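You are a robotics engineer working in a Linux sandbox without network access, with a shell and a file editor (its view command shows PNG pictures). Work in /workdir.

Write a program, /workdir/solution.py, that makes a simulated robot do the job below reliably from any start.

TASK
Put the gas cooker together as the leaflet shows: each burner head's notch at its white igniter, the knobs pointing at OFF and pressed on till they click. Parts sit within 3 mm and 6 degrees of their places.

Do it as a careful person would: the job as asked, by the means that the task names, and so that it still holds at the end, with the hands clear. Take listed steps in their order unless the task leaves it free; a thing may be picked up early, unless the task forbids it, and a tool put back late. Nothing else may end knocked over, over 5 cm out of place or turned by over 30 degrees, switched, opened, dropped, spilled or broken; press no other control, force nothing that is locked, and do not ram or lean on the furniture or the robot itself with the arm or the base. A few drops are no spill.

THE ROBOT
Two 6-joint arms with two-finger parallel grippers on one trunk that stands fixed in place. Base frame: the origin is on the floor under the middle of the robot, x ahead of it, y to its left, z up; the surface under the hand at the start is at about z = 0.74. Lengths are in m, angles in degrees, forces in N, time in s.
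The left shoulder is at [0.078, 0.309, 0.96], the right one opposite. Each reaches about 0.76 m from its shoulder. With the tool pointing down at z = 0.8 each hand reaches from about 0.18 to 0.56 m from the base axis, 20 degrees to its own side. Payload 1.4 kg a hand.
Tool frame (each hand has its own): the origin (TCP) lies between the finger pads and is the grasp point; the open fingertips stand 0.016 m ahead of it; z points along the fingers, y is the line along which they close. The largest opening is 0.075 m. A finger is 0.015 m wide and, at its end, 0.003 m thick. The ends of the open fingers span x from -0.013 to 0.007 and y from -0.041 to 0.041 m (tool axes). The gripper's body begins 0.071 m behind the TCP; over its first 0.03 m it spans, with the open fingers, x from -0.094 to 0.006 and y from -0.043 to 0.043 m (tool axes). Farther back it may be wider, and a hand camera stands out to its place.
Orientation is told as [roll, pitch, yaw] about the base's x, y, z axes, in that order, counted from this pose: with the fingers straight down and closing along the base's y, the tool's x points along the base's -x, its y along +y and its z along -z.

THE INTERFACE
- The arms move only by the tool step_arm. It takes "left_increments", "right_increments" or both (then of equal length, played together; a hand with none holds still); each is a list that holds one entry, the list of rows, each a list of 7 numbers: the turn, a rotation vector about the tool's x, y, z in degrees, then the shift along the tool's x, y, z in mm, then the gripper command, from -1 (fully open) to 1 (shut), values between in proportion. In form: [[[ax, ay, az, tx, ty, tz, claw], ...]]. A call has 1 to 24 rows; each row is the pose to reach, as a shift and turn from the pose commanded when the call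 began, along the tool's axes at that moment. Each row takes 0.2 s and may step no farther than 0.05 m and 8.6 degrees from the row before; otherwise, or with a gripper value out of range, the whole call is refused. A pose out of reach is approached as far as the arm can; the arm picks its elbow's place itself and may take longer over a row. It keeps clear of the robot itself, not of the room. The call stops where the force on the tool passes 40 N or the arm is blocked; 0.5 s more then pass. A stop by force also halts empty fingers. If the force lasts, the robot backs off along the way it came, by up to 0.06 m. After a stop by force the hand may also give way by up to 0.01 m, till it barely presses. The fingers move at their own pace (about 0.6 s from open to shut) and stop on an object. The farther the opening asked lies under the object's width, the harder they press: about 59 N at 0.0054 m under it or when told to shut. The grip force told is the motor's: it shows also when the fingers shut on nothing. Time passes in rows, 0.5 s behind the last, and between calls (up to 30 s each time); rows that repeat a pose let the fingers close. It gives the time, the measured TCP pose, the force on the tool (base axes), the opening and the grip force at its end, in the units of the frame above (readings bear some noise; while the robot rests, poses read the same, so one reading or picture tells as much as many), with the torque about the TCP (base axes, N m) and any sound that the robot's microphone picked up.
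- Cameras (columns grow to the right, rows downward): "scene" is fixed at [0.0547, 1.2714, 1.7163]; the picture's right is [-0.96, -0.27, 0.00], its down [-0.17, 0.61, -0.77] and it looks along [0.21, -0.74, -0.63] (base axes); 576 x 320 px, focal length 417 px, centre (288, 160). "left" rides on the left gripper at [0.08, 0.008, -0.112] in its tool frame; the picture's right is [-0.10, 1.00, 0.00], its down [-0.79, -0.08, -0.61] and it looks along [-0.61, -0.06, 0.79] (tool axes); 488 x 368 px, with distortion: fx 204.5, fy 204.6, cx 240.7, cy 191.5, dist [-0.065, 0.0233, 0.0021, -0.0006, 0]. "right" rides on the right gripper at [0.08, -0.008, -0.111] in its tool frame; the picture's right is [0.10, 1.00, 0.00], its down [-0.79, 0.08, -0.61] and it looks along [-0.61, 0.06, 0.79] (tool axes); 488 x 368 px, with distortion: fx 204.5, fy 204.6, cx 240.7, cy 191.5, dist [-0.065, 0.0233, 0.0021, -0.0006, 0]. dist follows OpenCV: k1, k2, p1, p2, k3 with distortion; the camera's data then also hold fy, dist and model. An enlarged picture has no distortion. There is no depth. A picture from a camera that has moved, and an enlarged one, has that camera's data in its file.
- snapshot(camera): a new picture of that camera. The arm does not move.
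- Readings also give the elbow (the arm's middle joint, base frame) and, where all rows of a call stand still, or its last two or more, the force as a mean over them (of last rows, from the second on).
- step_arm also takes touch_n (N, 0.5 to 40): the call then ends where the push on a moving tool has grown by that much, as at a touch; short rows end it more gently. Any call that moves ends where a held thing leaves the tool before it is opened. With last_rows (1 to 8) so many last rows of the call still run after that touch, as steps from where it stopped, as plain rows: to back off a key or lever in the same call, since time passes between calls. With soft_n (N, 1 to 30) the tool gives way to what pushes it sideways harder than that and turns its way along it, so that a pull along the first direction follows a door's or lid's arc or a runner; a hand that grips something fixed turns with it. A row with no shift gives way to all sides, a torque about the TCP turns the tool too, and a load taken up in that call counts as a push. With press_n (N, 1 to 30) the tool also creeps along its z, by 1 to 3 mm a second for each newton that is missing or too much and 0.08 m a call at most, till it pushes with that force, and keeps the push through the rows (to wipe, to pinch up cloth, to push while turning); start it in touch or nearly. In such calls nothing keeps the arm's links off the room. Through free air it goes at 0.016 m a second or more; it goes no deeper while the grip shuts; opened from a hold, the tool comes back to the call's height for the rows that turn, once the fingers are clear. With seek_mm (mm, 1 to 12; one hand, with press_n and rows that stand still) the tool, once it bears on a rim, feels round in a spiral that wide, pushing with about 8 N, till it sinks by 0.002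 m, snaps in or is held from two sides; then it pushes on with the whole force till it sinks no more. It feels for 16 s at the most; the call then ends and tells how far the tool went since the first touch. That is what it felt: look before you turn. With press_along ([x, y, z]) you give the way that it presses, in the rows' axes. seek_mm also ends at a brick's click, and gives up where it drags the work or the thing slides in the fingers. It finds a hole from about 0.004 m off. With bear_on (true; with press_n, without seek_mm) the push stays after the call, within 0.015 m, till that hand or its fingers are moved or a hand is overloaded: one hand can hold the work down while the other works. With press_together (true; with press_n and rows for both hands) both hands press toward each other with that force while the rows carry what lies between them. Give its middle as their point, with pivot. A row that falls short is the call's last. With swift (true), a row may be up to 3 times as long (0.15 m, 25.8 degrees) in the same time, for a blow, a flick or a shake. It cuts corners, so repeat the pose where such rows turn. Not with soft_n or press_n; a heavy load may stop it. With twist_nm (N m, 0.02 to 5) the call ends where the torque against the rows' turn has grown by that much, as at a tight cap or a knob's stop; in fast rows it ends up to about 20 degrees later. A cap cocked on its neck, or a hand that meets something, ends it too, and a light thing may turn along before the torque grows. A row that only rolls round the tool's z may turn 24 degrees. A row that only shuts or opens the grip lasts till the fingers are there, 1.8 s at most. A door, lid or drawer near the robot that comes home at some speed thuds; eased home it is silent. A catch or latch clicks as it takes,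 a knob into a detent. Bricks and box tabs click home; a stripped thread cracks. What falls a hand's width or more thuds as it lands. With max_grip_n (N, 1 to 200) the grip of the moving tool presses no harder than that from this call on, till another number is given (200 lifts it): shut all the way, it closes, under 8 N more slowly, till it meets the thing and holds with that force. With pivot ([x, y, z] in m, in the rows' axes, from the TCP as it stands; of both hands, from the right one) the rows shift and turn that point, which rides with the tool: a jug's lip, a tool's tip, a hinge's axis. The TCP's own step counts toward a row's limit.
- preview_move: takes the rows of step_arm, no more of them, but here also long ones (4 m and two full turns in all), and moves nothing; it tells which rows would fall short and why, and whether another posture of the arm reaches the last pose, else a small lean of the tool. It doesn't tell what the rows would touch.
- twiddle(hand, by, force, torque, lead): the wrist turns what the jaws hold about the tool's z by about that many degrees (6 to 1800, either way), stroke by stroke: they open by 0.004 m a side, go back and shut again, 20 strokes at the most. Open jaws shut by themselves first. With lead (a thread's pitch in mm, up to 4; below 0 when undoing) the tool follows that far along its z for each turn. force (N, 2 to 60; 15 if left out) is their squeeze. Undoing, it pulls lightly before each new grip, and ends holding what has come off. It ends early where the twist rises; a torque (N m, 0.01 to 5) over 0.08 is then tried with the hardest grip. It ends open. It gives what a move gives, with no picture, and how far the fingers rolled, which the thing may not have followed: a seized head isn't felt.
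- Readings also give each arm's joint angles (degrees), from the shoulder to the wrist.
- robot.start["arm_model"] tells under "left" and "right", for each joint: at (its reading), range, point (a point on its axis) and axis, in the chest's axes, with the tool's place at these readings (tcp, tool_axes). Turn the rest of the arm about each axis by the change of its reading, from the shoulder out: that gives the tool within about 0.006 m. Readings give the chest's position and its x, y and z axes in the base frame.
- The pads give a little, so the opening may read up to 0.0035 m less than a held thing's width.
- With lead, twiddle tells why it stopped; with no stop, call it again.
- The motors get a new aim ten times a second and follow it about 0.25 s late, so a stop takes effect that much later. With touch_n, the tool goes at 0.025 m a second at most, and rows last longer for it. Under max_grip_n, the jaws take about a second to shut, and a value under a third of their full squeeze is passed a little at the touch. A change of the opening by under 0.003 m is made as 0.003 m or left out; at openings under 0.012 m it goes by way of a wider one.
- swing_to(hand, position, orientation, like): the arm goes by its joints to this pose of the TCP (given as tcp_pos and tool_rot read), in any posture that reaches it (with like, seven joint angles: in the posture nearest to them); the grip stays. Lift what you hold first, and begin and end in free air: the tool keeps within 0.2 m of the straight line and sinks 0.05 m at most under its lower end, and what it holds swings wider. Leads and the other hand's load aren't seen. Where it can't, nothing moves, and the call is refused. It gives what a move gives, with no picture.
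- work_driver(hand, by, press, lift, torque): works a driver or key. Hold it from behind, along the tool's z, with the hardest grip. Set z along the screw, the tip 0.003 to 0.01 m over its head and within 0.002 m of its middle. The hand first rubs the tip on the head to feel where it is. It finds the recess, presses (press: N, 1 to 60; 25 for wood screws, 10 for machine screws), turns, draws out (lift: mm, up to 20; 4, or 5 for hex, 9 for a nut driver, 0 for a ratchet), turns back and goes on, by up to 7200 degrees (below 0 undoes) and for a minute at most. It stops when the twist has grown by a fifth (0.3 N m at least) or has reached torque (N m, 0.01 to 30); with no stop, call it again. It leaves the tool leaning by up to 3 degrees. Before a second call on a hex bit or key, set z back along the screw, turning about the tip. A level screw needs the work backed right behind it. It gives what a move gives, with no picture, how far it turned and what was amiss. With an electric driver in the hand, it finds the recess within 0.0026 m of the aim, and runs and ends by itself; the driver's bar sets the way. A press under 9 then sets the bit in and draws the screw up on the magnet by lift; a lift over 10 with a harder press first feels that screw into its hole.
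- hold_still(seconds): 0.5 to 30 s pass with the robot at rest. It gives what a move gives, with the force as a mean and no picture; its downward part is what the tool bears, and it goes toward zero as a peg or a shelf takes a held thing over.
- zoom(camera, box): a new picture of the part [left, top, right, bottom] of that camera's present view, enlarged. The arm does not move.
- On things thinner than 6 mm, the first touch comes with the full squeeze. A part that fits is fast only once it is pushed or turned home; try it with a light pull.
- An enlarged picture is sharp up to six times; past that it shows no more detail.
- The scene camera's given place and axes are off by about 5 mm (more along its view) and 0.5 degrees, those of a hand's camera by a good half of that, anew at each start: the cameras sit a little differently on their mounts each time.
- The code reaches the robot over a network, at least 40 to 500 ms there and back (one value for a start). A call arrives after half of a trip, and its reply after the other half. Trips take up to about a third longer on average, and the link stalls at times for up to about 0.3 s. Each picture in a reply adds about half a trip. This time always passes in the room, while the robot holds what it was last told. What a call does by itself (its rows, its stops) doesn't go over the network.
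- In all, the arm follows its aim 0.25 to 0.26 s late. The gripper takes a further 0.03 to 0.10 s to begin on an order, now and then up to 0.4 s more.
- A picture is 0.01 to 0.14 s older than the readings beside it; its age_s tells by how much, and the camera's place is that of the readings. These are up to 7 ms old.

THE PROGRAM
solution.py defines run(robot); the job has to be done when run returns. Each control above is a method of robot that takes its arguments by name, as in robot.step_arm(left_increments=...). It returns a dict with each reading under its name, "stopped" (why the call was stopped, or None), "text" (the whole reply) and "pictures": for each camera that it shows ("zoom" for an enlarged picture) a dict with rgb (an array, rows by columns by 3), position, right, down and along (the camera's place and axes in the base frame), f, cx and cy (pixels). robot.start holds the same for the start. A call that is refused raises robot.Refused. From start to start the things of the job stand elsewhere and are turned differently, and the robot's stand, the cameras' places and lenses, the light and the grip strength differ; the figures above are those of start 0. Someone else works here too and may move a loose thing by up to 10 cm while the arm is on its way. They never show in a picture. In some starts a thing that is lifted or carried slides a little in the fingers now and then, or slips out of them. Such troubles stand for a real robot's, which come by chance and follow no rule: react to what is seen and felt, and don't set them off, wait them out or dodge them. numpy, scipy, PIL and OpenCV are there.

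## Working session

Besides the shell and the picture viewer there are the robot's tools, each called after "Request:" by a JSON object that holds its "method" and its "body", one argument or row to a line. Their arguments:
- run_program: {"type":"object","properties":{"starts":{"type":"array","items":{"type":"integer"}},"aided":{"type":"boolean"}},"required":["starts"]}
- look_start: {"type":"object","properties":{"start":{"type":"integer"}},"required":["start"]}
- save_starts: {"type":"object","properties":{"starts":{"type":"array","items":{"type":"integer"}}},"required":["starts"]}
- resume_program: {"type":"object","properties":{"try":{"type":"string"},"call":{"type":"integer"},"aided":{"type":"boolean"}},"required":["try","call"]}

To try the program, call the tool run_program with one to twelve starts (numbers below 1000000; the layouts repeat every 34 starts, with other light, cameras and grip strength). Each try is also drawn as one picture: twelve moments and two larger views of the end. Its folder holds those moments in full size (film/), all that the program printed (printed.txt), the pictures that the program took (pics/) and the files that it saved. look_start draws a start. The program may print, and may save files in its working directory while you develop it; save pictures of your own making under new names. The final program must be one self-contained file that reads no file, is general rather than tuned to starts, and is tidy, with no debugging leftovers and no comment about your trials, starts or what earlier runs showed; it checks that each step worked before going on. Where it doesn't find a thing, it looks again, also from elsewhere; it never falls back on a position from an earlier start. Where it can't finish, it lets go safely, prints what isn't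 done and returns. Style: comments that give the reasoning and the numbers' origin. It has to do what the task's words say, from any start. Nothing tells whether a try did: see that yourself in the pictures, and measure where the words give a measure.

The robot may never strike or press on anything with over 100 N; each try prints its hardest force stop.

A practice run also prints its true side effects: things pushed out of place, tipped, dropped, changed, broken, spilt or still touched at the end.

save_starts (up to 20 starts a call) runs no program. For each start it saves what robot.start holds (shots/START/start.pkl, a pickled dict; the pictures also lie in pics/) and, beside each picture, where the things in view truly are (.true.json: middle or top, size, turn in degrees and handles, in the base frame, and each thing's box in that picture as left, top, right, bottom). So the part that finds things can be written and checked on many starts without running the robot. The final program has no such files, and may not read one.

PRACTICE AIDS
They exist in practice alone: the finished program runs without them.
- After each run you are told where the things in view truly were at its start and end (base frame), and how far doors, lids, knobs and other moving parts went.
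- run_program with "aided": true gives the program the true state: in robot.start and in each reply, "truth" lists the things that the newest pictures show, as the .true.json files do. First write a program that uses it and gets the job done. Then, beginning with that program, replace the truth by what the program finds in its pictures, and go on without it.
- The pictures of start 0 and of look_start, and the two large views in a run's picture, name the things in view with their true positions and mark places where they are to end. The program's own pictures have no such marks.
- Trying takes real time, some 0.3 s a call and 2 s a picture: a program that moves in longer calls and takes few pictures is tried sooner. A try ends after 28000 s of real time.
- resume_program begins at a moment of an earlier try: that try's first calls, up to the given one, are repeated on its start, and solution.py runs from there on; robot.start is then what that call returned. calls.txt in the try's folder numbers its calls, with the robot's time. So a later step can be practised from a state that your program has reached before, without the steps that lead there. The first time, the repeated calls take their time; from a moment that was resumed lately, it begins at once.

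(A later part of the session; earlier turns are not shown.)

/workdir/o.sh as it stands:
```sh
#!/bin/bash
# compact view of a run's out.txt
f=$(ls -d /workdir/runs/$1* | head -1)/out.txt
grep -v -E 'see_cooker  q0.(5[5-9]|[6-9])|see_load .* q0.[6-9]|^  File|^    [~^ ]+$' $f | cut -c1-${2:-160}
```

```bash
cd /workdir && cat src/f_world.py src/g_plan.py
```

```text
# ---------------------------------------------------------------- what is where

COOKER = cooker_shape()
CORNERS = [(x * HALF_X * MM, y * HALF_Y * MM, 0) for x in (-1, 1) for y in (-1, 1)]


def fixed_shapes():
    """The table, and the robot's platform, mast and shoulders with the margin that the arms keep from them."""
    table, body = Shape(), Shape()
    table.box((-500, -1500, 0), (1500, 1500, TABLE / MM))
    body.box((-200, -444, 798), (163, 444, 868))
    body.box((-200, -80, 868), (60, 80, 1600))
    for y in (-300, 300):
        body.box((0, y - 50, 868), (130, y + 50, 1010))
    return table, body


TABLE_TOP, BODY = fixed_shapes()
LEAFLET = Shape()                                       # room left for the leaflet that leans behind the cooker
LEAFLET.solid([(x, y, z) for y in (-290, 290) for x, z in ((160, -62), (450, -62), (290, 220), (450, 220))])


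class World:
    """The things, and a Kalman filter for both arms' errors and the cooker's x, y and yaw."""

    def __init__(self, robot):
        self.state = np.zeros(21)
        arm_doubt = [*np.array([1, 2, 2.5, 3, 1, 1.5]) * DEG, 3 * MM, 3 * MM, 3 * MM]
        self.covariance = np.diag(np.array(2 * arm_doubt + [0, 0, 0]) ** 2)
        self.arms = Arm(robot, "left", self.state[:9]), Arm(robot, "right", self.state[9:18])
        self.cooker_known = False
        self.parts, self.last_seen = [], None
        self.ground = None                              # lines round the part of the table that is known to be there
        self.sides, self.walls = [0.0, 0.0], None
        for arm in self.arms:
            self.widen([arm.foot, *carried(arm.tool, hand_points(OPEN))])

    def widen(self, points):
        """A wall may stand beside the table: the hands go at most 9 cm beyond what is known to be there."""
        y = np.array(points)[:, 1]
        self.sides = [min(self.sides[0], y.min() - 0.09), max(self.sides[1], y.max() + 0.09)]
        self.walls = Shape()
        for side, far in zip(self.sides, (-3000, 3000)):
            self.walls.box((-3000, side / MM, 0), (3000, far, 3000))

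    @property
    def cooker(self):
        return flat(self.state[18], self.state[19], HOB, self.state[20])

    def put_cooker(self, T):
        """Start the cooker's place anew."""
        self.state[18:] = *T[:2, 3], yaw_of(T)
        self.covariance[18:], self.covariance[:, 18:] = 0, 0
        self.covariance[18:, 18:] = np.diag([0.1, 0.1, 0.3]) ** 2
        self.cooker_known = True
        self.widen(carried(T, CORNERS))

    def nearest_arm(self, point):
        return min(self.arms, key=lambda arm: np.linalg.norm(point - arm.foot))

    def over_cooker(self, points):
        return (np.abs(carried(inverse(self.cooker), points)[..., :2]) < (HALF_X * MM, HALF_Y * MM)).all(-1)

    def where(self, part):
        return part.place if part.seat is None else self.cooker @ part.seat

    def lose(self, part):
        """Forget a part that is not where it was; it has to be looked for anew."""
        self.parts.remove(part)
        self.last_seen = part.place[:3, 3]

    def note_ground(self):
        """Wherever things stand, and between them, there is table."""
        points = np.vstack([carried(self.cooker, CORNERS)] + [carried(p.place, p.kind.points) for p in self.parts])
        self.ground = ConvexHull(points[:, :2]).equations
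        self.widen(points)

    def assembly(self, but=None):
        """The cooker with the parts that are on it."""
        return [(COOKER, np.eye(4))] + [(p.kind.shape, p.seat) for p in self.parts if p.seat is not None and p is not but]

    def things(self, but=()):
        found = [(p.kind.shape, self.where(p)) for p in self.parts if p.held is None and p not in but]
        return found + [(COOKER, self.cooker)] * self.cooker_known

    def obstacles(self, but=()):
        found = self.things(but) + [(BODY, np.eye(4)), (self.walls, np.eye(4))]
        if self.cooker_known:
            found.append((LEAFLET, pose(position=self.cooker[:3, 3])))
        return [(shape, inverse(T)) for shape, T in found]

    def blockers(self, arm, things=()):
        """What may hide edges from this hand's camera."""
        back, tool = inverse(arm.eye), inverse(arm.mount)
        found = [(hand_shape(arm.width), tool, 1.5 * MM)] + [(shape, back @ T, 2 * MM) for shape, T in things]
        found.append((BODY, back, 0.0))
        if arm.load:
            found.append((arm.load.kind.shape, tool @ arm.load.held, 1.5 * MM))
        return found

    def learn(self, arm, seen, level=None):
        """Correct the arm's errors by a sighting of the cooker, or of a part that lies at `level`."""
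        covariance = 4 * seen.covariance                # neighbouring edge points err alike
        if level is not None:
            covariance += np.diag([0.05, 0.05, 0, 0, 0, 0.5]) ** 2

        def miss():
            return between(arm.eye, (self.cooker if level is None else level) @ inverse(seen.place))

        residual, rate = miss(), np.zeros((6, len(self.state)))
        for i in range(len(self.state)):
            self.state[i] += 1e-5
            rate[:, i] = (residual - miss()) * 1e5
            self.state[i] -= 1e-5
        R, p = seen.place[:3, :3], seen.place[:3, 3]
        spread = np.block([[R, np.cross(p, R.T).T], [0 * R, R]])
        # The joints' sag, which the filter leaves out, amounts to about 1 mm and 0.35 degrees.
        noise = spread @ covariance @ spread.T + np.diag([MM] * 3 + [0.35 * DEG] * 3) ** 2
        total = rate @ self.covariance @ rate.T + noise
        if residual @ np.linalg.solve(total, residual) > 50:
            return False
        gain = self.covariance @ rate.T @ np.linalg.inv(total)
        self.state += gain @ residual
        self.covariance -= gain @ rate @ self.covariance
        return True

    def doubt(self, arm):
        """How far the camera's direction may still be off."""
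        first = 9 * self.arms.index(arm)
        pitch = self.covariance[first + 1:first + 4, first + 1:first + 4].sum()
        return math.sqrt(pitch + self.covariance[first + 4, first + 4] + (0.5 * DEG) ** 2)


def clearance(points, obstacles):
    """The least distance of each set of points (the last two axes) from the obstacles."""
    every = points.reshape(-1, 3)
    gaps = np.full(len(every), 1.0)
    for shape, back in obstacles:
        gaps = np.minimum(gaps, shape.gaps(carried(back, every)))
    return gaps.reshape(points.shape[:-1]).min(-1)


# ---------------------------------------------------------------- choosing hand, grasp and way

class Plan:
    """Take the part with this arm and grasp to `seat` on the cooker, or else to `spot` on the table."""

    def __init__(self, cost, arm=None, grasp=None, seat=None, spot=None):
        self.cost, self.arm, self.grasp, self.seat, self.spot = cost, arm, grasp, seat, spot


def strain(q):
    """What a posture costs: little in mid range, about 1 where a joint nears its end."""
    _, _, elbow, pitch, yaw, roll = q / DEG
    return (max(0, (52 - elbow) / 14) ** 2 + 0.5 * max(0, (abs(pitch) - 72) / 12) ** 2
            + (yaw / 70) ** 2 + 0.5 * (roll / 100) ** 4)


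def grasp_costs(arm, kind, place, obstacles, turns=(0,), rise=0.0, taking=False):
    """The cost of each heading and grasp of a part at `place`; infinite where the hand cannot get to it."""
    costs = np.full((HEADINGS, len(kind.grasps)), np.inf)
    if np.linalg.norm(place[:3, 3] - arm.foot) > 0.85:
        return costs
    # Where the part itself lies in the room left for the leaflet, the leaflet is not on that side.
    near = [(shape, back) for shape, back in obstacles
            if (0.03 if shape is LEAFLET else -1) < shape.gaps(carried(back, [place[:3, 3]]))[0] < 0.3]
    for v, grasp in enumerate(kind.grasps):
        steps, tools = [], []
        for step in {(k + t) % HEADINGS for k in grasp.steps for t in turns}:
            turned = grasp.turned(step)
            T, above = (turned.tool(place @ turned.swing if taking else place, off) for off in (0, 0.03))
            postures = [arm.joints(P, 2 * DEG) for P in (T, above, raised(T, rise))]
            if all(q is not None for q in postures):
                costs[step, v] = grasp.cost + max(map(strain, postures))
                steps.append(step)
                tools += [T, above]
        if steps:
            hand = hand_points(grasp.opening)
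            points = np.array([carried(T, hand) for T in tools])
            points[..., 2] = np.maximum(points[..., 2], place[2, 3] + 0.012)    # tips may brush what it lies on
            gaps = clearance(points, near).reshape(-1, 2).min(1)
            costs[steps, v] += np.where(gaps < 2.5 * MM, np.inf, 2 * np.maximum(0, 1.5 - gaps / (8 * MM)) ** 2)
            eyes = np.array([carried(T, arm.mount[:3, 3]) for T in tools[1::2]]) - place[:3, 3]
            gaps = clearance(place[:3, 3] + eyes[:, None] * np.linspace(0, 1, 20)[:, None], [(BODY, np.eye(4))])
            costs[steps, v] += np.maximum(0, 1 - gaps / 0.015)      # the platform may hide the part from the camera
    return costs


def free_spots(world, part, movers, fitters):
    """Some free places on the table that lie well for an arm that has the part and one that can put it on."""
    spots = grid(0.7, 0.02) + (0.4, 0.15, TABLE)
    spots = spots[(spots[:, :2] @ world.ground[:, :2].T + world.ground[:, 2]).max(1) < -part.kind.radius]
    room = np.full(len(spots), 0.05)
    for shape, back in world.obstacles(but=[part]):
        if shape is not BODY:
            room = np.minimum(room, shape.gaps(carried(back, spots + 8 * MM * UP)) - part.kind.radius)
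    for other in world.parts:
        if other is not part and other.seat is None:
            distance = np.linalg.norm(spots - other.place[:3, 3], axis=1)
            room = np.minimum(room, distance - other.kind.radius - part.kind.radius)

    def stretch(arms):                                  # an arm works best 0.3 to 0.42 m from its foot
        return np.min([np.maximum(0, np.abs(np.linalg.norm((spots - a.foot)[:, :2], axis=1) - 0.36) - 0.06)
                       for a in arms], axis=0)

    score = (stretch(movers) + stretch(fitters) + 2 * np.maximum(0, 0.28 - spots[:, 0]) - 2 * room
             + 0.1 * np.linalg.norm(spots - part.place[:3, 3], axis=1))
    score[room < 12 * MM] = np.inf
    chosen = []
    while len(chosen) < 6 and np.isfinite(score.min()):
        chosen.append(spots[np.argmin(score)])
        score[np.linalg.norm(spots - chosen[-1], axis=1) < 0.05] = np.inf
    return chosen


def make_plan(world, part, seat, shunned=()):
    """The cheapest way to bring the part to its seat, if need be by way of the table.

    `shunned` are (arm, tool pose) of grasps that have failed; grasps near them cost more."""
    kind = part.kind
    place = world.where(part)
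    under = [p for p in world.parts if p.seat is not None and p.kind is not SUPPORT]
    around = world.obstacles(but=[part])
    take, give = {}, {}
    for arm in world.arms:
        take[arm] = grasp_costs(arm, kind, place, world.obstacles(but=[part] + under), taking=True)
        for step, v in zip(*np.nonzero(np.isfinite(take[arm]))):
            for bad_arm, T in shunned:
                way = between(T, kind.grasps[v].turned(step).tool(place))
                take[arm][step, v] += 3 * (bad_arm is arm and np.linalg.norm(way[3:]) < 16 * DEG)
        costs = grasp_costs(arm, kind, world.cooker @ seat, world.obstacles(but=[part] + under), kind.turns,
                            kind.entry + 0.01)
        give[arm] = np.array([np.roll(costs, -t, 0) for t in kind.turns])

    best = Plan(np.inf)
    for arm in world.arms:
        total = take[arm] + give[arm]
        t, step, v = np.unravel_index(np.argmin(total), total.shape)
        if total[t, step, v] < best.cost:
            best = Plan(total[t, step, v], arm, kind.grasps[v].turned(step),
                        seat=seat @ flat(0, 0, 0, kind.turns[t] * 2 * math.pi / HEADINGS))
    detour = 2.0                                        # what putting it down on the way costs
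    movers = [arm for arm in world.arms if np.isfinite(take[arm].min())]
    fitters = [arm for arm in world.arms if give[arm].min() < min(g.min() for g in give.values()) + 0.5]
    if best.cost < detour + 0.5 or not movers or not fitters:
        return best
    for spot in free_spots(world, part, movers, fitters):
        there = {arm: grasp_costs(arm, kind, pose(position=spot), around, ANY) for arm in {*movers, *fitters}}
        for yaw in ANY:
            onward = min((np.roll(there[arm], -yaw, 0) + give[arm]).min() for arm in fitters)
            for arm in movers:
                total = take[arm] + np.roll(there[arm], -yaw, 0) + onward + detour
                step, v = np.unravel_index(np.argmin(total), total.shape)
                if total[step, v] < best.cost:
                    best = Plan(total[step, v], arm, kind.grasps[v].turned(step),
                                spot=flat(*spot, yaw * 2 * math.pi / HEADINGS))
    return best


def find_way(world, arm, goal):
    """Joint angles from here to the goal: up, across as low as is safe, and down."""
    start = arm.tool
    points = hand_points(max(arm.width, arm.opening))
    if arm.load:
        points = np.vstack([points, carried(arm.load.held, arm.load.kind.points)])
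    obstacles = world.obstacles() + [(TABLE_TOP, np.eye(4))]
    end = arm.joints_near(goal)

    def climb(T, height):
        return [arm.joints_near(raised(T, z)) for z in np.arange(height - T[2, 3], 1e-4, -0.02)[::-1]]

    ways = []
    for height in np.arange(min(start[2, 3], goal[2, 3]), 1.03, 0.015):
        up, down = [arm.q] + climb(start, height), climb(goal, height)[::-1] + [end]
        count = 2 + int(np.abs(down[0] - up[-1]).max() / (2.5 * DEG))
        across = list(np.linspace(up[-1], down[0], count))
        gap = clearance(np.array([carried(arm.tool_at(q), points) for q in across]), obstacles).min()
        ways.append((gap, up[1:] + across[1:] + down[1:]))
        if gap > 18 * MM:
            break
    gap, way = max(ways, key=lambda w: w[0])
    if gap < 3 * MM:
        raise Trouble("no clear way")
    return way


def rest(world, arm):
    """Take the hand high up to its own side, out of the other arm's way."""
    y = np.clip(math.copysign(0.4, arm.foot[1]), world.sides[0] + 0.1, world.sides[1] - 0.1)
    azimuth = math.asin((y - arm.foot[1]) / 0.25)
    T = pose(hand_down(azimuth), (arm.foot[0] + 0.25 * math.cos(azimuth), y, HIGH_UP))
    if np.linalg.norm(arm.tool[:3, 3] - T[:3, 3]) > 0.04:
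        arm.follow(find_way(world, arm, T), 0.25)


def travel(world, arm, goal):
    rest(world, world.arms[arm is world.arms[0]])
    arm.follow(find_way(world, arm, goal), 0.2 if arm.load else 0.25)
```

```bash
cd /workdir && cat src/h_eyes.py src/i_job.py
```

```text
# ---------------------------------------------------------------- looking

GOOD = 0.45             # share of an outline that has to lie on edges; a wrong match gets about 0.3


def levelled(T):
    return flat(*T[:3, 3], yaw_of(T))


class Eyes:
    """Finds things.  Poses come back in the room as the looking arm reckons it, so that its own
    errors drop out of the short move that follows."""

    def __init__(self, robot, world):
        self.robot, self.world = robot, world

    def face(self, arm, target, height=HIGH_UP, swivel=0.0):
        """Bring the target into the part of the picture that the fingers leave free."""
        out, options = target - arm.foot, []
        for aside in np.arange(-40, 41, 10) * DEG:
            heading = math.atan2(out[1], out[0]) + aside
            across = turn_z(heading)[:, 1]
            for lean in np.arange(-16, 60, 4) * DEG:
                R = hand_down(heading + swivel, lean)
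                sight, eye = R @ turn_y(-16 * DEG) @ UP, R @ arm.mount[:3, 3]
                distance = (target[2] - height - eye[2]) / sight[2]
                T = pose(R, target - (out @ across) * across - distance * sight - eye)
                q, askew = arm.joints(T, 2 * DEG), abs(out @ across) / distance
                if q is not None and askew < 0.7:
                    options.append((strain(q) + (lean + 0.2) ** 2 + 2 * askew ** 2, T))
        obstacles = self.world.obstacles()
        for _, T in sorted(options, key=lambda option: option[0]):
            if clearance(carried(T, hand_points(OPEN)), obstacles) > 0.02:
                arm.opening = OPEN
                return travel(self.world, arm, T)
        raise Trouble("no place to look from")

    def set_mount(self, arm):
        """The fingers' outlines tell where the camera really sits; it is given to 3 mm and 0.3 degrees."""
        fingers, told = [(finger_edges(arm.width), np.eye(4))], inverse(arm.mount)
        views = [arm.picture()]
        for side in (-1, 1):
            views.append(arm.picture(carried(arm.tool, [(0, side * arm.width / 2, z) for z in (-0.02, 0.016)]), 0.012))
        doubt = [3 * MM] * 3 + [0.3 * DEG] * 3
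        rough = fit(views[:1], fingers, told, told, doubt, (), (12, 10, 8, 6, 4, 3, 2, 2))
        seen = fit(views, fingers, rough.place, told, doubt)
        if seen.quality > 0.6:
            arm.mount = inverse(seen.place)
        return seen.quality > 0.6

    # ------------------------------------------------------------ the cooker

    def scan_for_cooker(self, view, eye, middle, tilt, blockers=()):
        members = self.world.assembly()
        seen = search([view], members, inverse(eye) @ flat(*middle[:2], HOB), [0.05, 0.05, 0.01, tilt, tilt, 0.1],
                      blockers, 0.25, np.arange(0, 360, 5) * DEG, 10)
        other_way = search([view], members, seen.place @ flat(0, 0, 0, math.pi),
                           [0.02, 0.02, 0.01, tilt, tilt, 0.05], blockers, 0.03)
        return max(seen, other_way, key=lambda s: s.quality)

    def find_cooker(self):
        """The scene camera hints where to look; a hand's camera has to confirm it."""
        world = self.world
        scene = View(self.robot.snapshot(camera="scene")["pictures"]["scene"])
        hint = scene.told @ self.scan_for_cooker(scene, scene.told, (0.5, 0.05), 1 * DEG).place
        for target in [hint[:3, 3]] + [np.array([x, y, HOB]) for x in (0.5, 0.4, 0.62) for y in (0.2, 0, -0.2, 0.4)]:
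            arm = world.nearest_arm(target)
            try:
                self.face(arm, target)
            except Trouble:
                continue
            seen = self.scan_for_cooker(arm.picture(), arm.eye, target, 4 * DEG, world.blockers(arm))
            if seen.quality > GOOD:
                world.put_cooker(arm.eye @ seen.place)
                world.learn(arm, seen)
                return
        raise Trouble("the cooker is not to be seen")

    def see_cooker(self, arm, close_ups=(), but=None):
        """The cooker's pose, told by its own edges and those of the parts that are on it."""
        world = self.world
        views = [arm.picture(), *close_ups]
        prior, angle = inverse(arm.eye) @ world.cooker, world.doubt(arm)
        shift = 2 * MM + angle * np.linalg.norm(prior[:3, 3])
        doubt = [shift] * 3 + [angle] * 3
        loose = [(p.kind.shape, world.where(p)) for p in world.parts if p.held is None and (p.seat is None or p is but)]
        blockers, members = world.blockers(arm, loose), world.assembly(but)
        seen = search(views[:1], members, prior, doubt, blockers, 2.5 * shift, (0, -1.5 * angle, 1.5 * angle), 3)
        if seen.quality < GOOD:
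            seen = search(views[:1], members, prior, doubt, blockers, 0.11, np.arange(-30, 31, 3) * DEG, 6)
            if seen.quality < GOOD:
                raise Trouble("the cooker is not seen clearly")
            if np.linalg.norm(between(prior, seen.place)[:3]) > 4 * shift:
                world.put_cooker(arm.eye @ seen.place)
        if close_ups:
            seen = fit(views, members, seen.place, seen.place, doubt, blockers)
        world.learn(arm, seen)
        return arm.eye @ seen.place

    # ------------------------------------------------------------ the parts

    def missing(self):
        return [kind for kind in KINDS if sum(p.kind is kind for p in self.world.parts) < WANTED.count(kind)]

    def candidates(self, arm, target, least):
        """Places round the target where the outline of a missing part seems to lie, the likeliest first."""
        world = self.world
        view = arm.picture(target + grid(0.12, 0.06))
        found = []
        for kind in self.missing():
            T = inverse(arm.eye) @ pose(position=target)
            rows = view.outline(kind.members, T, (), 3 + 60 * kind.radius)
            shifts = grid(0.22, 3 * np.linalg.norm(T[:3, 3]) / view.focal[0])
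            shifts = shifts[world.over_cooker(target + shifts) == (target[2] > TABLE)]
            for p in world.parts:
                distance = np.linalg.norm((target + shifts - world.where(p)[:3, 3])[:, :2], axis=1)
                shifts = shifts[distance > 0.8 * (p.kind.radius + kind.radius)]
            scores = view.scores(rows[rows[:, 7] == 0], T, shifts, 3)
            while len(shifts) and scores.max() > least:
                best = np.argmax(scores)
                found.append((scores[best], kind, target + shifts[best]))
                scores[np.linalg.norm(shifts - shifts[best], axis=1) < kind.radius] = 0
        return sorted(found, key=lambda c: -c[0])

    def identify(self, arm, guess, where):
        """Look closely at a candidate and add the part that it proves to be."""
        world, angle = self.world, self.world.doubt(arm)
        view = arm.picture(where + guess.points, 0.025)
        blockers, prior = world.blockers(arm, world.things()), inverse(arm.eye) @ pose(position=where)
        sightings = {kind: locate(view, kind, prior, [0.01, 0.01, 3 * MM, angle, angle, 0.1], blockers, 0.018, False, 3)
                     for kind in KINDS if 0.6 < kind.radius / guess.radius < 1.7}
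        # A plain outline also fits a richer one, so the length of what matches decides.
        kind = max(sightings, key=lambda k: sightings[k].length * (sightings[k].quality - 0.5))
        seen = sightings[kind]
        if seen.quality > 0.63 and kind in self.missing():
            part = Part(kind, arm.eye @ seen.place)
            self.settle(arm, part, seen)
            world.parts.append(part)
            world.widen(carried(part.place, kind.points))

    def survey(self, near):
        """Look over the table and the cooker, beginning `near` a point, till no part is missing."""
        world = self.world
        targets = [np.array([x, y, TABLE]) for x in (0.28, 0.48, 0.68) for y in (-0.25, 0.03, 0.31, 0.59)]
        targets = sorted(targets, key=lambda t: np.linalg.norm(t - near) + world.over_cooker(t))
        targets += [carried(world.cooker, (x, 0, 0)) for x in (-0.1, 0.1)]
        if world.ground is not None:
            targets.insert(0, np.array([*near[:2], HOB if world.over_cooker(near) else TABLE]))
        for swivel, shift, least in ((0, 0, 0.13), (0.4, (0.07, 0.1, 0), 0.08), (-0.4, (-0.07, -0.1, 0), 0.08)):
            for target in targets:
                arm, tried = world.nearest_arm(target + shift), []
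                try:
                    self.face(arm, target + shift, swivel=swivel)
                except Trouble:
                    continue
                for _, kind, where in self.candidates(arm, target + shift, least):
                    taken = [(world.where(p)[:3, 3], 0.8 * (p.kind.radius + kind.radius)) for p in world.parts]
                    taken += [(at, 0.02) for other, at in tried if 0.6 < kind.radius / other.radius < 1.7]
                    if len(tried) < 10 and kind in self.missing() and all(
                            np.linalg.norm((where - at)[:2]) > room for at, room in taken):
                        tried.append((kind, where))
                        self.identify(arm, kind, where)
                if not self.missing():
                    return
        raise Trouble("not found: " + ", ".join(kind.name for kind in self.missing()))

    def settle(self, arm, part, seen):
        """Note a loose part's place.  One that lies flat on the table also corrects the arm's errors."""
        T = arm.eye @ seen.place
        part.place = T
        if tilt_of(T) < 5 * DEG and abs(T[2, 3] - TABLE) < 0.012:
            self.world.learn(arm, seen, flat(*T[:2, 3], TABLE, yaw_of(T)))
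            T = levelled(arm.eye @ seen.place)
            part.place = flat(*T[:2, 3], TABLE, yaw_of(T))
        return T

    def see_part(self, arm, part, reach):
        """The pose of a loose part that lies within `reach` of where it is expected; else None."""
        world, kind = self.world, part.kind
        view = arm.picture(carried(part.place, kind.points), reach)
        angle = world.doubt(arm) + (3 * DEG if part.place[2, 3] != TABLE else 0)
        seen = locate(view, kind, inverse(arm.eye) @ part.place, [reach, reach, 2.5 * MM, angle, angle, 0.1],
                      world.blockers(arm, world.things(but=[part])), reach)
        if seen.quality < 0.5 or seen.key_missed:
            return None
        return self.settle(arm, part, seen)

    def see_load(self, arm):
        """Measure how the part sits in the fingers; gives the picture."""
        part = arm.load
        view = arm.picture(carried(arm.tool @ part.held, part.kind.points), 0.012)
        hand = self.world.blockers(arm)[:1]
        seen = locate(view, part.kind, inverse(arm.mount) @ part.held, [3 * MM] * 3 + [5 * DEG] * 3, hand, 0.008)
        if seen.quality < GOOD:
            raise Trouble(f"the {part.kind.name} is not seen in the fingers")
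        part.held = arm.mount @ seen.place
        return view

    def see_seated(self, arm, part):
        """Where a part that should be on its seat is, in the cooker's frame; None if it is not near there."""
        world, kind = self.world, part.kind
        view = arm.picture(carried(world.where(part), kind.points), 0.012)
        cooker = inverse(arm.eye) @ self.see_cooker(arm, [view], but=part)
        others = [(shape, cooker @ T, -0.3 * MM) for shape, T in world.assembly(but=part)]
        seen = locate(view, kind, cooker @ part.seat, [3 * MM, 3 * MM, 4 * MM] + [7 * DEG] * 3,
                      world.blockers(arm) + others, 0.008)
        if seen.quality < GOOD or (kind.folds and seen.keyed < 0.3):
            return None
        # Distance is told by size alone, to some 3 mm; within that the part is taken to be at its seat's height.
        found = inverse(cooker) @ seen.place
        sight = cooker[:3, :3].T @ seen.place[:3, 3] / np.linalg.norm(seen.place[:3, 3])
        return shifted(found, sight * np.clip((kind.seated - found[2, 3]) / sight[2], -3 * MM, 3 * MM))


# ---------------------------------------------------------------- the job

class Job:
    def __init__(self, robot):
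        self.world = World(robot)
        self.eyes = Eyes(robot, self.world)

    def look_round(self):
        """Calibrate both hands on their fingers and on the cooker, and find all parts."""
        world, eyes = self.world, self.eyes
        mounted = {}
        for arm in world.arms:
            rest(world, arm)
            mounted[arm] = eyes.set_mount(arm)
        eyes.find_cooker()
        middle = world.cooker[:3, 3]
        for arm in sorted(world.arms, key=lambda a: a is not world.nearest_arm(middle)):
            for swivel, height in ((0, HIGH_UP), (0.5, HIGH_UP - 0.05), (-0.5, HIGH_UP - 0.05)):
                with suppress(Trouble):                 # not every view is within both arms' reach
                    eyes.face(arm, middle, height, swivel)
                    mounted[arm] = mounted[arm] or eyes.set_mount(arm)
                    eyes.see_cooker(arm)
        eyes.survey(arm.tool[:3, 3] * (0.5, 1, 1))
        world.note_ground()

    # ------------------------------------------------------------ taking and leaving

    def over(self, arm, T):
        """The pose some way over T from which the wide open hand sees what is under it."""
        points, obstacles = hand_points(OPEN), self.world.obstacles()
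        options = [arm.tool_at(arm.joints_near(raised(T, height))) for height in np.arange(0.04, 0.15, 0.01)]
        return max(options, key=lambda P: min(0.012, clearance(carried(P, points), obstacles)))

    def pick(self, part, arm, grasp):
        """Take the part; False if it is no longer where the plan had it."""
        world, eyes, kind = self.world, self.eyes, part.kind
        planned = part.place
        arm.opening = OPEN
        travel(world, arm, self.over(arm, grasp.tool(planned @ grasp.swing, kind.way_off(grasp))))
        for closer in (False, True):
            place = eyes.see_part(arm, part, 0.008 if closer else 0.02)
            if place is None:
                world.lose(part)
                return False
            change = between(planned, place)
            if np.linalg.norm(change[:3]) > 0.02 or np.linalg.norm(change[3:]) > 10 * DEG:
                return False
            place = place @ grasp.swing
            T, poised = grasp.tool(place), grasp.tool(place, kind.way_off(grasp))
            if not closer:
                arm.set_fingers(grasp.opening)
                if BODY.gaps(carried(T, hand_points(OPEN))).min() < 0.035 and not arm.may_go(poised, T):
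                    raise Trouble("the robot's body is in the way")
                arm.move(raised(poised, 0.015), poised)
        for _ in range(3):                              # the joints stick and slip by a millimetre or two
            arm.move(T, speed=0.04, free=False)
            if np.linalg.norm(between(T, arm.tool)[:3]) < 2 * MM:
                break
        part.held, part.grasp = inverse(arm.tool) @ place, grasp
        arm.hold(part)
        arm.set_fingers(0)
        if abs(arm.width - grasp.span) > 3.5 * MM or arm.width < MM:
            self.let_go(arm)
            raise Trouble(f"the fingers missed the {kind.name}")
        arm.move(raised(arm.tool, 0.015), speed=0.05)
        eyes.see_load(arm)
        return True

    def let_go(self, arm):
        """Open the fingers and draw them off the part."""
        part, grasp = arm.load, arm.load.grasp
        part.place, part.held = arm.tool @ part.held, None
        arm.hold(None)
        arm.set_fingers(grasp.opening)
        back = (arm.tool @ inverse(grasp.place))[:3, :3] @ grasp.back
        T = shifted(arm.tool, part.kind.way_off(grasp) * back)
        arm.move(arm.tool_at(arm.joints_near(T)), speed=0.06, free=False)

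    def put_down(self, arm, spot):
        part = arm.load
        travel(self.world, arm, raised(spot, 0.02) @ inverse(part.held))
        with suppress(Trouble):                         # the table needs no exact aim
            self.eyes.see_load(arm)
        arm.move(arm.load_to(raised(spot, -3 * MM)), speed=0.04, free=False)
        self.let_go(arm)
        part.place = spot

    def recover(self, arm):
        """After a mishap: put back what the fingers still hold, and leave them open."""
        part = arm.load
        if part is None:
            return
        arm.set_fingers(0)
        if arm.width > MM:
            return self.put_down(arm, part.place)
        part.place, part.held = arm.tool @ part.held, None
        arm.hold(None)
        self.world.lose(part)

    # ------------------------------------------------------------ putting on

    def put_on(self, arm, seat):
        """Steer the part in the fingers onto its seat and let go of it there."""
        world, eyes, part = self.world, self.eyes, arm.load
        kind = part.kind

        def look():
            home = shifted(eyes.see_cooker(arm, [eyes.see_load(arm)]) @ seat, offset)
            miss = between(home, arm.tool @ part.held)
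            return home, np.linalg.norm(miss[:2]), miss[2]

        def lower_to(*heights, speed=0.04, free=True):
            arm.move(*[arm.load_to(raised(home, height)) for height in heights], speed=speed, free=free)

        travel(world, arm, raised(world.cooker @ seat, kind.hover) @ inverse(part.held))
        ahead, offset = turn_z(math.atan2(arm.eye[1, 2], arm.eye[0, 2]))[:, 0], 0
        home, aside, height = look()
        lower_to(kind.hover - 0.008, kind.entry + 0.006, speed=0.06)
        home, aside, height = look()
        # The camera is least sure along its line of sight, so later attempts aim a little nearer and farther.
        for attempt, shift in enumerate((0, 0, 1.3, -1.3, 0, 2.2, -2.2, 0)):
            if attempt:
                offset = shift * MM * ahead
                home, aside, height = look()
            for _ in range(3):
                if aside < kind.slack and height > kind.entry + 0.5 * MM:
                    break
                lower_to(kind.entry + 0.004, free=height > kind.entry + 2 * MM)
                home, aside, height = look()
            snaps = arm.snaps
            for _ in range(2):                          # the second time it is drawn over the rim to the middle
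                lower_to(kind.entry - 0.006, speed=0.025, free=False)
                home, aside, height = look()
                if height < kind.entry - 2 * MM:
                    break
            else:
                continue
            if height > 2.5 * MM:
                lower_to(-3 * MM, speed=0.025, free=False)
                home, aside, height = look()
            if height < 4 * MM and (kind is not KNOB or self.click(arm, snaps)):
                break
        else:
            raise Trouble(f"the {kind.name} does not go on")
        part.seat = seat
        self.let_go(arm)
        arm.follow([arm.joints_near(self.over(arm, raised(arm.tool, -0.015)))])
        arm.set_fingers(OPEN)

    def click(self, arm, snaps):
        """Press the knob till one more snap is heard; such fits take 5 to 25 N."""
        for force in (18, 30, 30):
            if arm.snaps == snaps:
                arm.press(force)
                arm.swing(arm.q)
        return arm.snaps > snaps

    def check(self, arm, part, seat):
        """Whether the part is home; if not, it counts as loose again."""
        found = self.eyes.see_seated(arm, part)
        if found is not None:
            miss = between(seat, found)
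            # The task allows 3 mm and 6 degrees; the rest is left for the measurement's error.
            if np.linalg.norm(miss[:3]) < 2.6 * MM and tilt_of(found) < 2.5 * DEG and abs(miss[5]) < 4.5 * DEG:
                part.seat = seat @ flat(*miss[:2] * 0.7, 0, miss[5])
                return True
        part.place, part.seat = self.world.cooker @ (seat if found is None else found), None
        if found is None:
            self.world.lose(part)
        return False

    def install(self, kind, seat):
        world, shunned = self.world, []
        for _ in range(12):
            plan = None
            try:
                for arm in world.arms:
                    self.recover(arm)
                if self.eyes.missing():
                    self.eyes.survey(world.last_seen)
                # The left one of two like parts goes to the left seat, which is served first.
                part = max((p for p in world.parts if p.kind is kind and p.seat is None), key=lambda p: p.place[1, 3])
                plan, origin = make_plan(world, part, seat, shunned), part.place
                if plan.arm is None:
                    break
                if not self.pick(part, plan.arm, plan.grasp):
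                    continue
                if plan.spot is not None:
                    self.put_down(plan.arm, plan.spot)
                    continue
                self.put_on(plan.arm, plan.seat)
                if self.check(plan.arm, part, plan.seat):
                    return
            except Trouble as trouble:
                print(f"{kind.name}: {trouble}")
                if plan:
                    shunned.append((plan.arm, plan.grasp.tool(origin @ plan.grasp.swing)))
        raise Trouble(f"the {kind.name} is not on its seat")

    def open_seats(self):
        """The seats that are still empty, in the leaflet's order, and within a step from left to right."""
        world, seats = self.world, []
        for step in STEPS:
            jobs = [(kind, flat(x * MM, y * MM, kind.seated, kind.yaw)) for kind, (x, y) in step]
            seats += sorted(jobs, key=lambda job: -(world.cooker @ job[1])[1, 3])
        return [(kind, seat) for kind, seat in seats if not any(
            p.kind is kind and p.seat is not None and np.linalg.norm((p.seat - seat)[:3, 3]) < 0.01 for p in world.parts)]

    def assemble(self):
        for kind, seat in self.open_seats():
            self.install(kind, seat)

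    def finish(self):
        """Leave nothing in the fingers, and the hands clear."""
        for arm in self.world.arms:
            with suppress(Trouble):
                self.recover(arm)
            with suppress(Trouble):
                rest(self.world, arm)


def run(robot):
    job = Job(robot)
    try:
        job.look_round()
        job.assemble()
    except Trouble as trouble:
        print(f"Stopped, as {trouble}.")
    job.finish()
    left = [kind.name for kind, _ in job.open_seats()]
    print("Not put on: " + ", ".join(left) if left else "The cooker is put together.")
```

```bash
cd /workdir && cat harness.py; cat tmp/sub.py tmp/lg.py
```

```text
"""Dev-only: logs every fit with an overlay picture."""
import sys,pickle,time,inspect,os
sys.path[:0]=['/workdir','/workdir/tmp']
import main
from main import *
np.set_printoptions(precision=2,suppress=True,linewidth=200)
NAMES={'burner tray':TRAY,'large burner head':LARGE_HEAD,'small burner head':SMALL_HEAD,'brass flame ring':RING,'large burner cap':LARGE_CAP,'small burner cap':SMALL_CAP,'pan support':SUPPORT,'control knob':KNOB}
LOG=[];N=[0];LAST=[None]
def v6(x): return '[%.1f %.1f %.1f|%.1f %.1f %.1f]'%(*(x[:3]/MM),*(x[3:]/DEG))
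_init=View.__init__
def init(self,p): _init(self,p);self.pic={k:v for k,v in p.items()}
View.__init__=init
def overlay(view,members,T,blockers,name):
    im=cv2.resize(np.ascontiguousarray(view.pic['rgb'][...,::-1]),None,fx=1,fy=1)
    rows=view.outline(members,T,blockers,6)
    if len(rows):
        _,px,nm,_=view.across(rows,T);o,s=view.edges(px,nm,2)
        for p,oo,ss in zip(px,o,s): im[int(p[1]+.5),int(p[0]+.5)]=(0,255,0) if ss>.25 and abs(oo)<1 else (0,0,255)
    cv2.putText(im,name,(3,12),0,.45,(0,255,255),1)
    os.makedirs('ov',exist_ok=True);cv2.imwrite('ov/%s.png'%name.split()[0],im)
depth=[0]
def wrap(fn,name):
    def f(*a,**k):
        depth[0]+=1
        try: s=fn(*a,**k)
        finally: depth[0]-=1
        if depth[0]==0:
            b=inspect.signature(fn).bind(*a,**k);b.apply_defaults();A=b.arguments
            views=A.get('views') or [A['view']];members=A.get('members') or A['kind'].members
            who=sys._getframe(1).f_code.co_name;N[0]+=1
            tag='%03d_%s %s q%.2f k%.2f'%(N[0],who,A['kind'].name if 'kind' in A else '',s.quality,s.keyed)
            if not (who=='see_cooker' and name=='search' and s.quality>.55) and who not in QUIET: print('    ',tag,v6(between(A['prior'],s.place)))
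            overlay(views[-1],members,s.place,A['blockers'],tag)
            LOG.append(dict(n=N[0],who=who,kind=A['kind'].name if 'kind' in A else None,pics=[v.pic for v in views],place=s.place,prior=A['prior'],members=members,blockers=A['blockers'],quality=s.quality,keyed=s.keyed,cov=s.covariance,doubt=A['doubt'],
               arms=[dict(q=a.q.copy(),play=a.play,mount=a.mount,eye=a.eye,width=a.width) for a in LAST[0].arms] if LAST[0] else None,cooker=LAST[0].cooker))
        return s
    return f
QUIET=set()
for n in('fit','search','locate'): setattr(main,n,wrap(getattr(main,n),n))
_w=World.__init__
def winit(self,robot): _w(self,robot);LAST[0]=self
World.__init__=winit
_note=Arm.note
def note(self,reply):
    _note(self,reply)
    t=reply.get('text','')
    extra=[l for l in t.split('\n') if l and not l.startswith(('time:','left_','right_','chest'))]
    if hasattr(self,'lens') and (reply.get('stopped') or 'out of reach' in t or 'leant' in t or any(w in t.lower() for w in('click','thud','crack','sound','heard'))): print('    !!',reply.get('time'),reply.get('stopped'),[e[:200] for e in extra])
Arm.note=note
_send=Arm.send
def send(self,aims,**k):
    r=_send(self,aims,**k);lag=(aims[-1]-self.q)/DEG
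    if np.abs(lag).max()>2.2 and not k: print('    lag',lag,'q',self.q/DEG,[l[:300] for l in self.reply['text'].split('\n') if l and not l.startswith(('time:','left_','right_','chest'))])
    return r
Arm.send=send
MOVES=[]
_follow=Arm.follow
def follow(self,path,speed=.15,free=True):
    q0=self.q.copy() ;lag=self.lag.copy();_follow(self,path,speed,free)
    MOVES.append(dict(arm=self.name,q0=q0,path=np.array(path),aim=self.aim,q=self.q.copy(),play=self.play,lag=lag,free=free,load=self.load.kind.name if self.load else None,speed=speed,n=N[0]))
Arm.follow=follow
def truth_parts(world,robot):
    T=robot.start['truth']
    world.parts=[Part(NAMES[t['name']],flat(*t['centre'][:2],TABLE,t['yaw']*DEG+NAMES[t['name']].yaw)) for t in T if t['name'] in NAMES]
    world.note_ground()
def compare(world,robot):
    T=[t for t in robot.start.get('truth',[]) if t['name'] in NAMES]
    o=[]
    for p in world.parts:
        c=[t for t in T if NAMES[t['name']] is p.kind]
        if c:
            t=min(c,key=lambda t:np.linalg.norm(p.place[:2,3]-t['centre'][:2]));d=(p.place[:2,3]-t['centre'][:2])/MM
            o.append('%s %.0f,%.0f'%(p.kind.name,*d)+(' %.0f'%(((yaw_of(p.place)-p.kind.yaw)/DEG-t['yaw']+180/p.kind.folds)%(360/p.kind.folds)-180/p.kind.folds) if p.kind.folds else ''))
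    print('SURVEY',len(world.parts),'; '.join(o))
_cand=Eyes.candidates
def cand(self,arm,target,least):
    r=_cand(self,arm,target,least);print('  tile',arm.name,target,' '.join('%s:%.2f'%(k.name.replace(' ','_'),s) for s,k,w in r[:12]),len(r));return r
Eyes.candidates=cand
_id=Eyes.identify
def ident(self,arm,guess,where):
    n=len(LOG);m=len(self.world.parts);_id(self,arm,guess,where)
    print('    id',LOG[n]['n'],guess.name,where[:2],' '.join('%s:%.2f/%.2f'%(l['kind'].replace(' ','_'),l['quality'],l['keyed']) for l in LOG[n:]),'->',self.world.parts[-1].kind.name if len(self.world.parts)>m else None)
Eyes.identify=ident
QUIET.update({'set_mount','scan_for_cooker','identify','<dictcomp>'})
U=np.array([MM]*3+[DEG]*3);SEAT=[None];PLANS=[]
def around(cls,name,before=None,after=None):
    fn=getattr(cls,name)
    def f(*a,**k):
        if before: before(*a,**k)
        r=fn(*a,**k)
        if after: after(r,*a,**k)
        return r
    setattr(cls,name,f)
def now(): return max(a.reply['time'] for a in LAST[0].arms)
def plan_after(p,w,part,seat,sh=()):
    PLANS.append(dict(state=w.state.copy(),sides=list(w.sides),ground=w.ground,parts=[(q.kind.name,q.place,q.seat) for q in w.parts],part=w.parts.index(part),seat=seat,mounts=[a.mount for a in w.arms]));pickle.dump(PLANS,open('plans.pkl','wb'))
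    if p.arm is None: return print(part.kind.name,'NO PLAN')
    print(part.kind.name,p.arm.name,'cost %.1f lean %.0f span %.0f swing %.0f'%(p.cost,math.acos(-p.grasp.place[2,2])/DEG,p.grasp.span/MM,yaw_of(p.grasp.swing)/DEG),'from',part.place[:3,3].round(3).tolist(),'via %s'%p.spot[:2,3] if p.spot is not None else '','t=%.0f'%now())
around(main,'make_plan',after=plan_after)
def pick_after(r,job,part,arm,g):
    print('   held',v6(between(inverse(g.place),part.held)),'width %.1f'%(arm.width/MM)) if r else print('   NOT THERE')
around(Job,'pick',after=pick_after)
around(Arm,'hold',before=lambda a,p: p and print('   at',v6(between(p.grasp.place,inverse(p.held)))))
around(Arm,'may_go',after=lambda r,*a: print('   may_go',r))
around(Job,'put_on',before=lambda j,a,s: SEAT.__setitem__(0,s))
around(Job,'put_down',before=lambda j,a,s: print('   put down',s[:3,3]))
def miss(r,e,arm,*a,**k):
    if arm.load and SEAT[0] is not None: print('   miss',v6(between(r@SEAT[0],arm.tool@arm.load.held)))
around(Eyes,'see_cooker',after=miss)
around(Eyes,'see_seated',after=lambda r,e,a,p: print('   SEATED',p.kind.name,None if r is None else v6(between(p.seat,r))))
around(Arm,'press',before=lambda a,f: print('   press',f))
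around(Job,'look_round',after=lambda r,j: (compare(j.world,j.eyes.robot),print('looked t=%.0f'%now())))
def logged(body):
    def run(robot):
        out=open('out.txt','w',buffering=1);old=sys.stdout;sys.stdout=out;t0=time.time()
        try: body(robot)
        except BaseException:
            import traceback;traceback.print_exc(file=out);print('EXC',traceback.format_exc()[-300:],file=old)
        finally:
            print('real %.0fs'%(time.time()-t0));sys.stdout=old;print(*[l[:150] for l in open('out.txt').read().split('\n') if re.match(r'[a-z ]+: |Stopped|Not put|The cooker|real',l) and not l.startswith(' ')],sep='\n');pickle.dump(LOG,open('log.pkl','wb'));pickle.dump(MOVES,open('moves.pkl','wb'))
    return run
def sub(f,a,b):
    f='/workdir/src/'+f if '/' not in f else f
    s=open(f).read(); assert s.count(a)==1,(f,a,s.count(a)); open(f,'w').write(s.replace(a,b))
def between_(f,a,b,new):
    """replace from the start of a up to (not including) b"""
    f='/workdir/src/'+f if '/' not in f else f
    s=open(f).read(); assert s.count(a)==1,(f,a,s.count(a)); i=s.index(a); j=s.index(b,i+1) if b else len(s); open(f,'w').write(s[:i]+new+s[j:])
import sys,pickle;sys.path[:0]=['/workdir','/workdir/tmp']
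from main import *
np.set_printoptions(precision=2,suppress=True,linewidth=220)
def load(r): return {l['n']:l for l in pickle.load(open(f'/workdir/runs/{r}/log.pkl','rb'))}
def v6(x): return '[%.1f %.1f %.1f|%.1f %.1f %.1f]'%(*(x[:3]/MM),*(x[3:]/DEG))
```

```bash
cd /workdir && ./o.sh 021_start11 150 | tail -120 | head -120
```

```text
     472_see_cooker  q0.52 k0.38 [0.0 0.0 0.0|0.1 -0.0 0.0]
   miss [1.4 -2.1 12.4|-1.3 0.4 0.8]
   miss [-1.4 -1.1 19.6|0.4 -0.3 -0.6]
     478_see_cooker  q0.54 k0.42 [0.0 0.1 0.0|0.1 -0.0 -0.0]
   miss [2.4 -0.1 10.8|-0.7 0.3 1.0]
   miss [-1.5 -1.3 19.9|0.2 -0.3 -0.7]
     484_see_cooker  q0.54 k0.41 [0.0 0.0 0.0|0.0 -0.0 0.0]
   miss [2.1 -0.2 4.8|-0.7 0.3 0.7]
     487_see_cooker  q0.53 k0.47 [-0.1 -0.0 -0.0|-0.0 0.0 -0.1]
   miss [-0.4 -0.7 1.8|0.3 -0.5 -0.3]
   press 18
   press 30
   press 30
     490_see_cooker  q0.53 k0.42 [0.0 0.0 -0.0|0.0 -0.0 0.0]
   miss [2.0 -1.2 2.6|-0.6 -0.1 0.6]
   miss [-1.9 -0.3 16.6|0.7 -0.5 -0.5]
     496_see_cooker  q0.52 k0.39 [-0.0 -0.0 -0.1|0.0 -0.0 0.0]
   miss [1.5 0.5 12.3|-0.1 0.2 0.8]
   miss [-2.6 -2.2 21.1|0.0 0.1 -0.8]
     502_see_cooker  q0.51 k0.40 [-0.1 -0.1 -0.2|0.0 -0.1 0.1]
   miss [1.7 -2.0 11.9|1.5 0.0 -0.1]
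     505_see_cooker  q0.51 k0.51 [-0.0 -0.0 -0.0|-0.0 0.0 -0.0]
   miss [1.0 -1.9 11.9|-0.3 0.4 -0.2]
     508_see_cooker  q0.52 k0.51 [-0.0 -0.0 0.0|-0.0 0.0 0.0]
   miss [0.9 -1.9 11.9|-0.3 0.3 -0.2]
     511_see_cooker  q0.53 k0.51 [-0.0 -0.0 -0.0|0.0 0.0 -0.0]
   miss [1.4 0.1 10.3|-0.3 0.1 -0.0]
     514_see_cooker  q0.53 k0.54 [-0.1 -0.0 0.0|-0.0 0.2 -0.2]
   miss [2.5 3.5 14.5|0.5 -0.3 0.3]
   miss [-1.6 -1.5 17.3|0.2 -0.2 -0.7]
     520_see_cooker  q0.54 k0.54 [0.9 0.6 0.6|-0.0 -0.1 0.4]
   miss [-0.7 -1.0 6.8|-0.8 0.4 -0.1]
   miss [-0.2 -1.2 6.8|-0.9 0.3 0.1]
   miss [-0.3 -1.2 6.8|-0.9 0.3 0.0]
     529_see_cooker  q0.51 k0.51 [-0.3 -0.0 -0.0|0.1 0.2 -0.3]
   miss [2.0 1.4 12.1|-0.5 0.1 0.6]
     532_see_cooker  q0.53 k0.44 [-0.1 -0.1 -0.2|0.0 -0.1 0.0]
   miss [2.0 0.9 19.7|0.1 -0.2 0.7]
     535_see_cooker  q0.53 k0.49 [-0.2 -0.2 -0.3|0.0 -0.1 0.0]
   miss [1.1 1.2 17.4|-0.0 -0.0 0.1]
     538_see_cooker  q0.51 k0.50 [0.0 0.0 0.1|-0.0 0.0 -0.0]
   miss [0.3 -0.4 12.2|-0.5 -0.1 0.2]
     541_see_cooker  q0.52 k0.51 [-0.4 -0.2 -0.2|0.0 0.1 -0.2]
   miss [-0.5 -0.3 12.2|-0.5 0.2 -0.7]
     544_see_cooker  q0.52 k0.51 [-0.4 -0.2 -0.2|0.0 0.1 -0.2]
   miss [-0.6 -0.4 12.2|-0.5 0.2 -0.7]
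   miss [-2.1 0.4 11.7|1.4 -0.1 -0.5]
     550_see_cooker  q0.52 k0.53 [-0.2 -0.1 -0.1|0.1 0.1 -0.2]
   miss [1.5 1.3 12.1|-0.1 -0.0 0.5]
   miss [-2.4 -5.0 22.8|-0.1 -0.1 -0.3]
     556_see_cooker  q0.51 k0.55 [0.9 0.6 0.6|-0.1 -0.1 0.4]
   miss [-0.2 -1.3 4.1|0.5 0.1 -0.4]
     558_see_cooker  q0.54 k0.57 [-0.2 -0.6 -0.8|-0.1 -0.2 0.3]
     559_see_cooker  q0.51 k0.55 [0.8 0.5 0.5|-0.1 -0.1 0.4]
   miss [-0.2 -1.5 4.2|0.3 0.0 -0.3]
     562_see_cooker  q0.50 k0.54 [1.0 0.5 0.7|-0.1 -0.1 0.6]
   miss [-0.1 -1.4 4.2|0.3 0.0 -0.3]
     565_see_cooker  q0.52 k0.58 [-0.3 -0.2 -0.1|0.0 0.1 -0.1]
   miss [0.2 0.6 12.3|-0.4 -0.0 0.3]
   miss [-0.0 3.4 15.1|0.6 -0.2 -0.4]
     571_see_cooker  q0.51 k0.51 [-0.2 0.1 0.0|0.0 0.2 -0.4]
   miss [2.0 5.3 14.4|-0.0 0.2 0.3]
   miss [-1.1 -0.5 9.3|0.1 0.1 -0.3]
     577_see_cooker  q0.54 k0.56 [1.0 0.7 0.6|-0.0 -0.1 0.4]
   miss [-0.6 -1.3 7.9|-1.1 0.5 -0.1]
     580_see_cooker  q0.54 k0.56 [0.9 0.6 0.5|-0.1 -0.1 0.3]
   miss [-0.5 -1.3 7.9|-1.1 0.5 -0.0]
   miss [0.5 1.6 12.1|-0.1 0.1 -0.1]
     586_see_cooker  q0.53 k0.47 [-0.1 -0.0 -0.1|0.0 0.0 -0.1]
   miss [2.8 2.2 17.7|-0.3 0.2 0.5]
     589_see_cooker  q0.53 k0.50 [-0.1 -0.0 -0.1|0.0 0.0 -0.1]
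   miss [1.5 1.5 15.5|0.3 0.3 0.1]
     592_see_cooker  q0.47 k0.54 [-0.1 0.0 -0.1|0.1 0.0 -0.1]
   miss [1.3 0.2 6.7|-0.2 -0.3 -0.2]
     595_see_cooker  q0.47 k0.53 [0.3 0.1 0.1|-0.2 -0.1 0.1]
   miss [0.1 -0.3 3.4|0.5 -0.3 -0.5]
   press 18
   press 30
   press 30
knob: the knob does not go on
   put down [0.42 0.41 0.74]
knob left cost 4.7 lean 0 span 11 swing 0 from [0.423, 0.411, 0.74] via [0.42 0.41] t=877
     597_see_part knob q0.92 k0.92 [0.4 1.3 0.7|0.0 -0.4 0.0]
     598_see_part knob q0.91 k0.88 [-1.0 -0.3 0.4|0.2 -0.3 -0.3]
   at [-0.8 -0.4 0.1|0.2 -0.1 0.1]
   held [0.1 1.0 0.6|0.5 -0.6 0.1] width 11.3
   put down [0.42 0.41 0.74]
knob left cost 4.7 lean 0 span 11 swing 0 from [0.42, 0.41, 0.74] via [0.42 0.41] t=896
     601_see_part knob q0.93 k0.93 [0.8 0.9 1.3|0.0 -0.3 0.2]
     602_see_part knob q0.90 k0.88 [-0.3 -0.2 -0.1|0.3 -0.4 -0.2]
   at [1.1 0.5 0.9|-0.2 0.4 -0.0]
   held [0.1 -1.6 1.1|-0.1 -0.4 -0.0] width 11.3
   put down [0.42 0.41 0.74]
knob left cost 4.7 lean 0 span 11 swing 0 from [0.42, 0.41, 0.74] via [0.42 0.41] t=913
     605_see_part knob q0.93 k0.92 [4.1 2.1 0.8|0.0 -0.3 -0.3]
     606_see_part knob q0.92 k0.88 [-0.6 -1.1 0.1|0.2 -0.4 -0.3]
   at [-0.2 -0.5 0.8|0.2 -0.0 0.1]
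   held [0.1 0.8 0.9|0.4 -0.5 0.1] width 11.3
   put down [0.42 0.41 0.74]
knob left cost 4.7 lean 0 span 11 swing 0 from [0.42, 0.41, 0.74] via [0.42 0.41] t=932
     609_see_part knob q0.92 k0.92 [5.1 1.0 1.0|0.0 -0.3 -0.3]
     610_see_part knob q0.92 k0.88 [-1.3 -0.5 -0.1|0.2 -0.4 -0.4]
   at [0.4 -0.3 1.0|-0.0 0.2 -0.2]
   held [0.1 -0.3 1.1|0.3 -0.2 0.1] width 11.3
   put down [0.42 0.41 0.74]
knob left cost 4.7 lean 0 span 11 swing 0 from [0.42, 0.41, 0.74] via [0.42 0.41] t=948
     613_see_part knob q0.92 k0.92 [4.1 0.4 1.0|0.1 -0.3 -0.3]
     614_see_part knob q0.91 k0.88 [-1.4 -0.6 0.5|0.1 -0.4 -0.3]
   at [1.1 0.2 1.3|-0.0 0.1 0.0]
   held [0.1 -1.0 1.0|0.0 -0.3 0.1] width 11.3
   put down [0.42 0.41 0.74]
knob left cost 4.7 lean 0 span 11 swing 0 from [0.42, 0.41, 0.74] via [0.42 0.41] t=965
     617_see_part knob q0.94 k0.92 [3.4 1.1 0.7|-0.1 -0.3 -0.6]
     618_see_part knob q0.91 k0.88 [-1.8 -0.3 0.2|0.2 -0.4 -0.4]
   at [1.6 0.2 0.1|-0.0 0.1 0.1]
   held [0.1 -1.7 0.8|0.3 -0.4 0.1] width 11.3
   put down [0.42 0.41 0.74]
Stopped, as the knob is not on its seat.
Not put on: knob, knob
real 2065s
```

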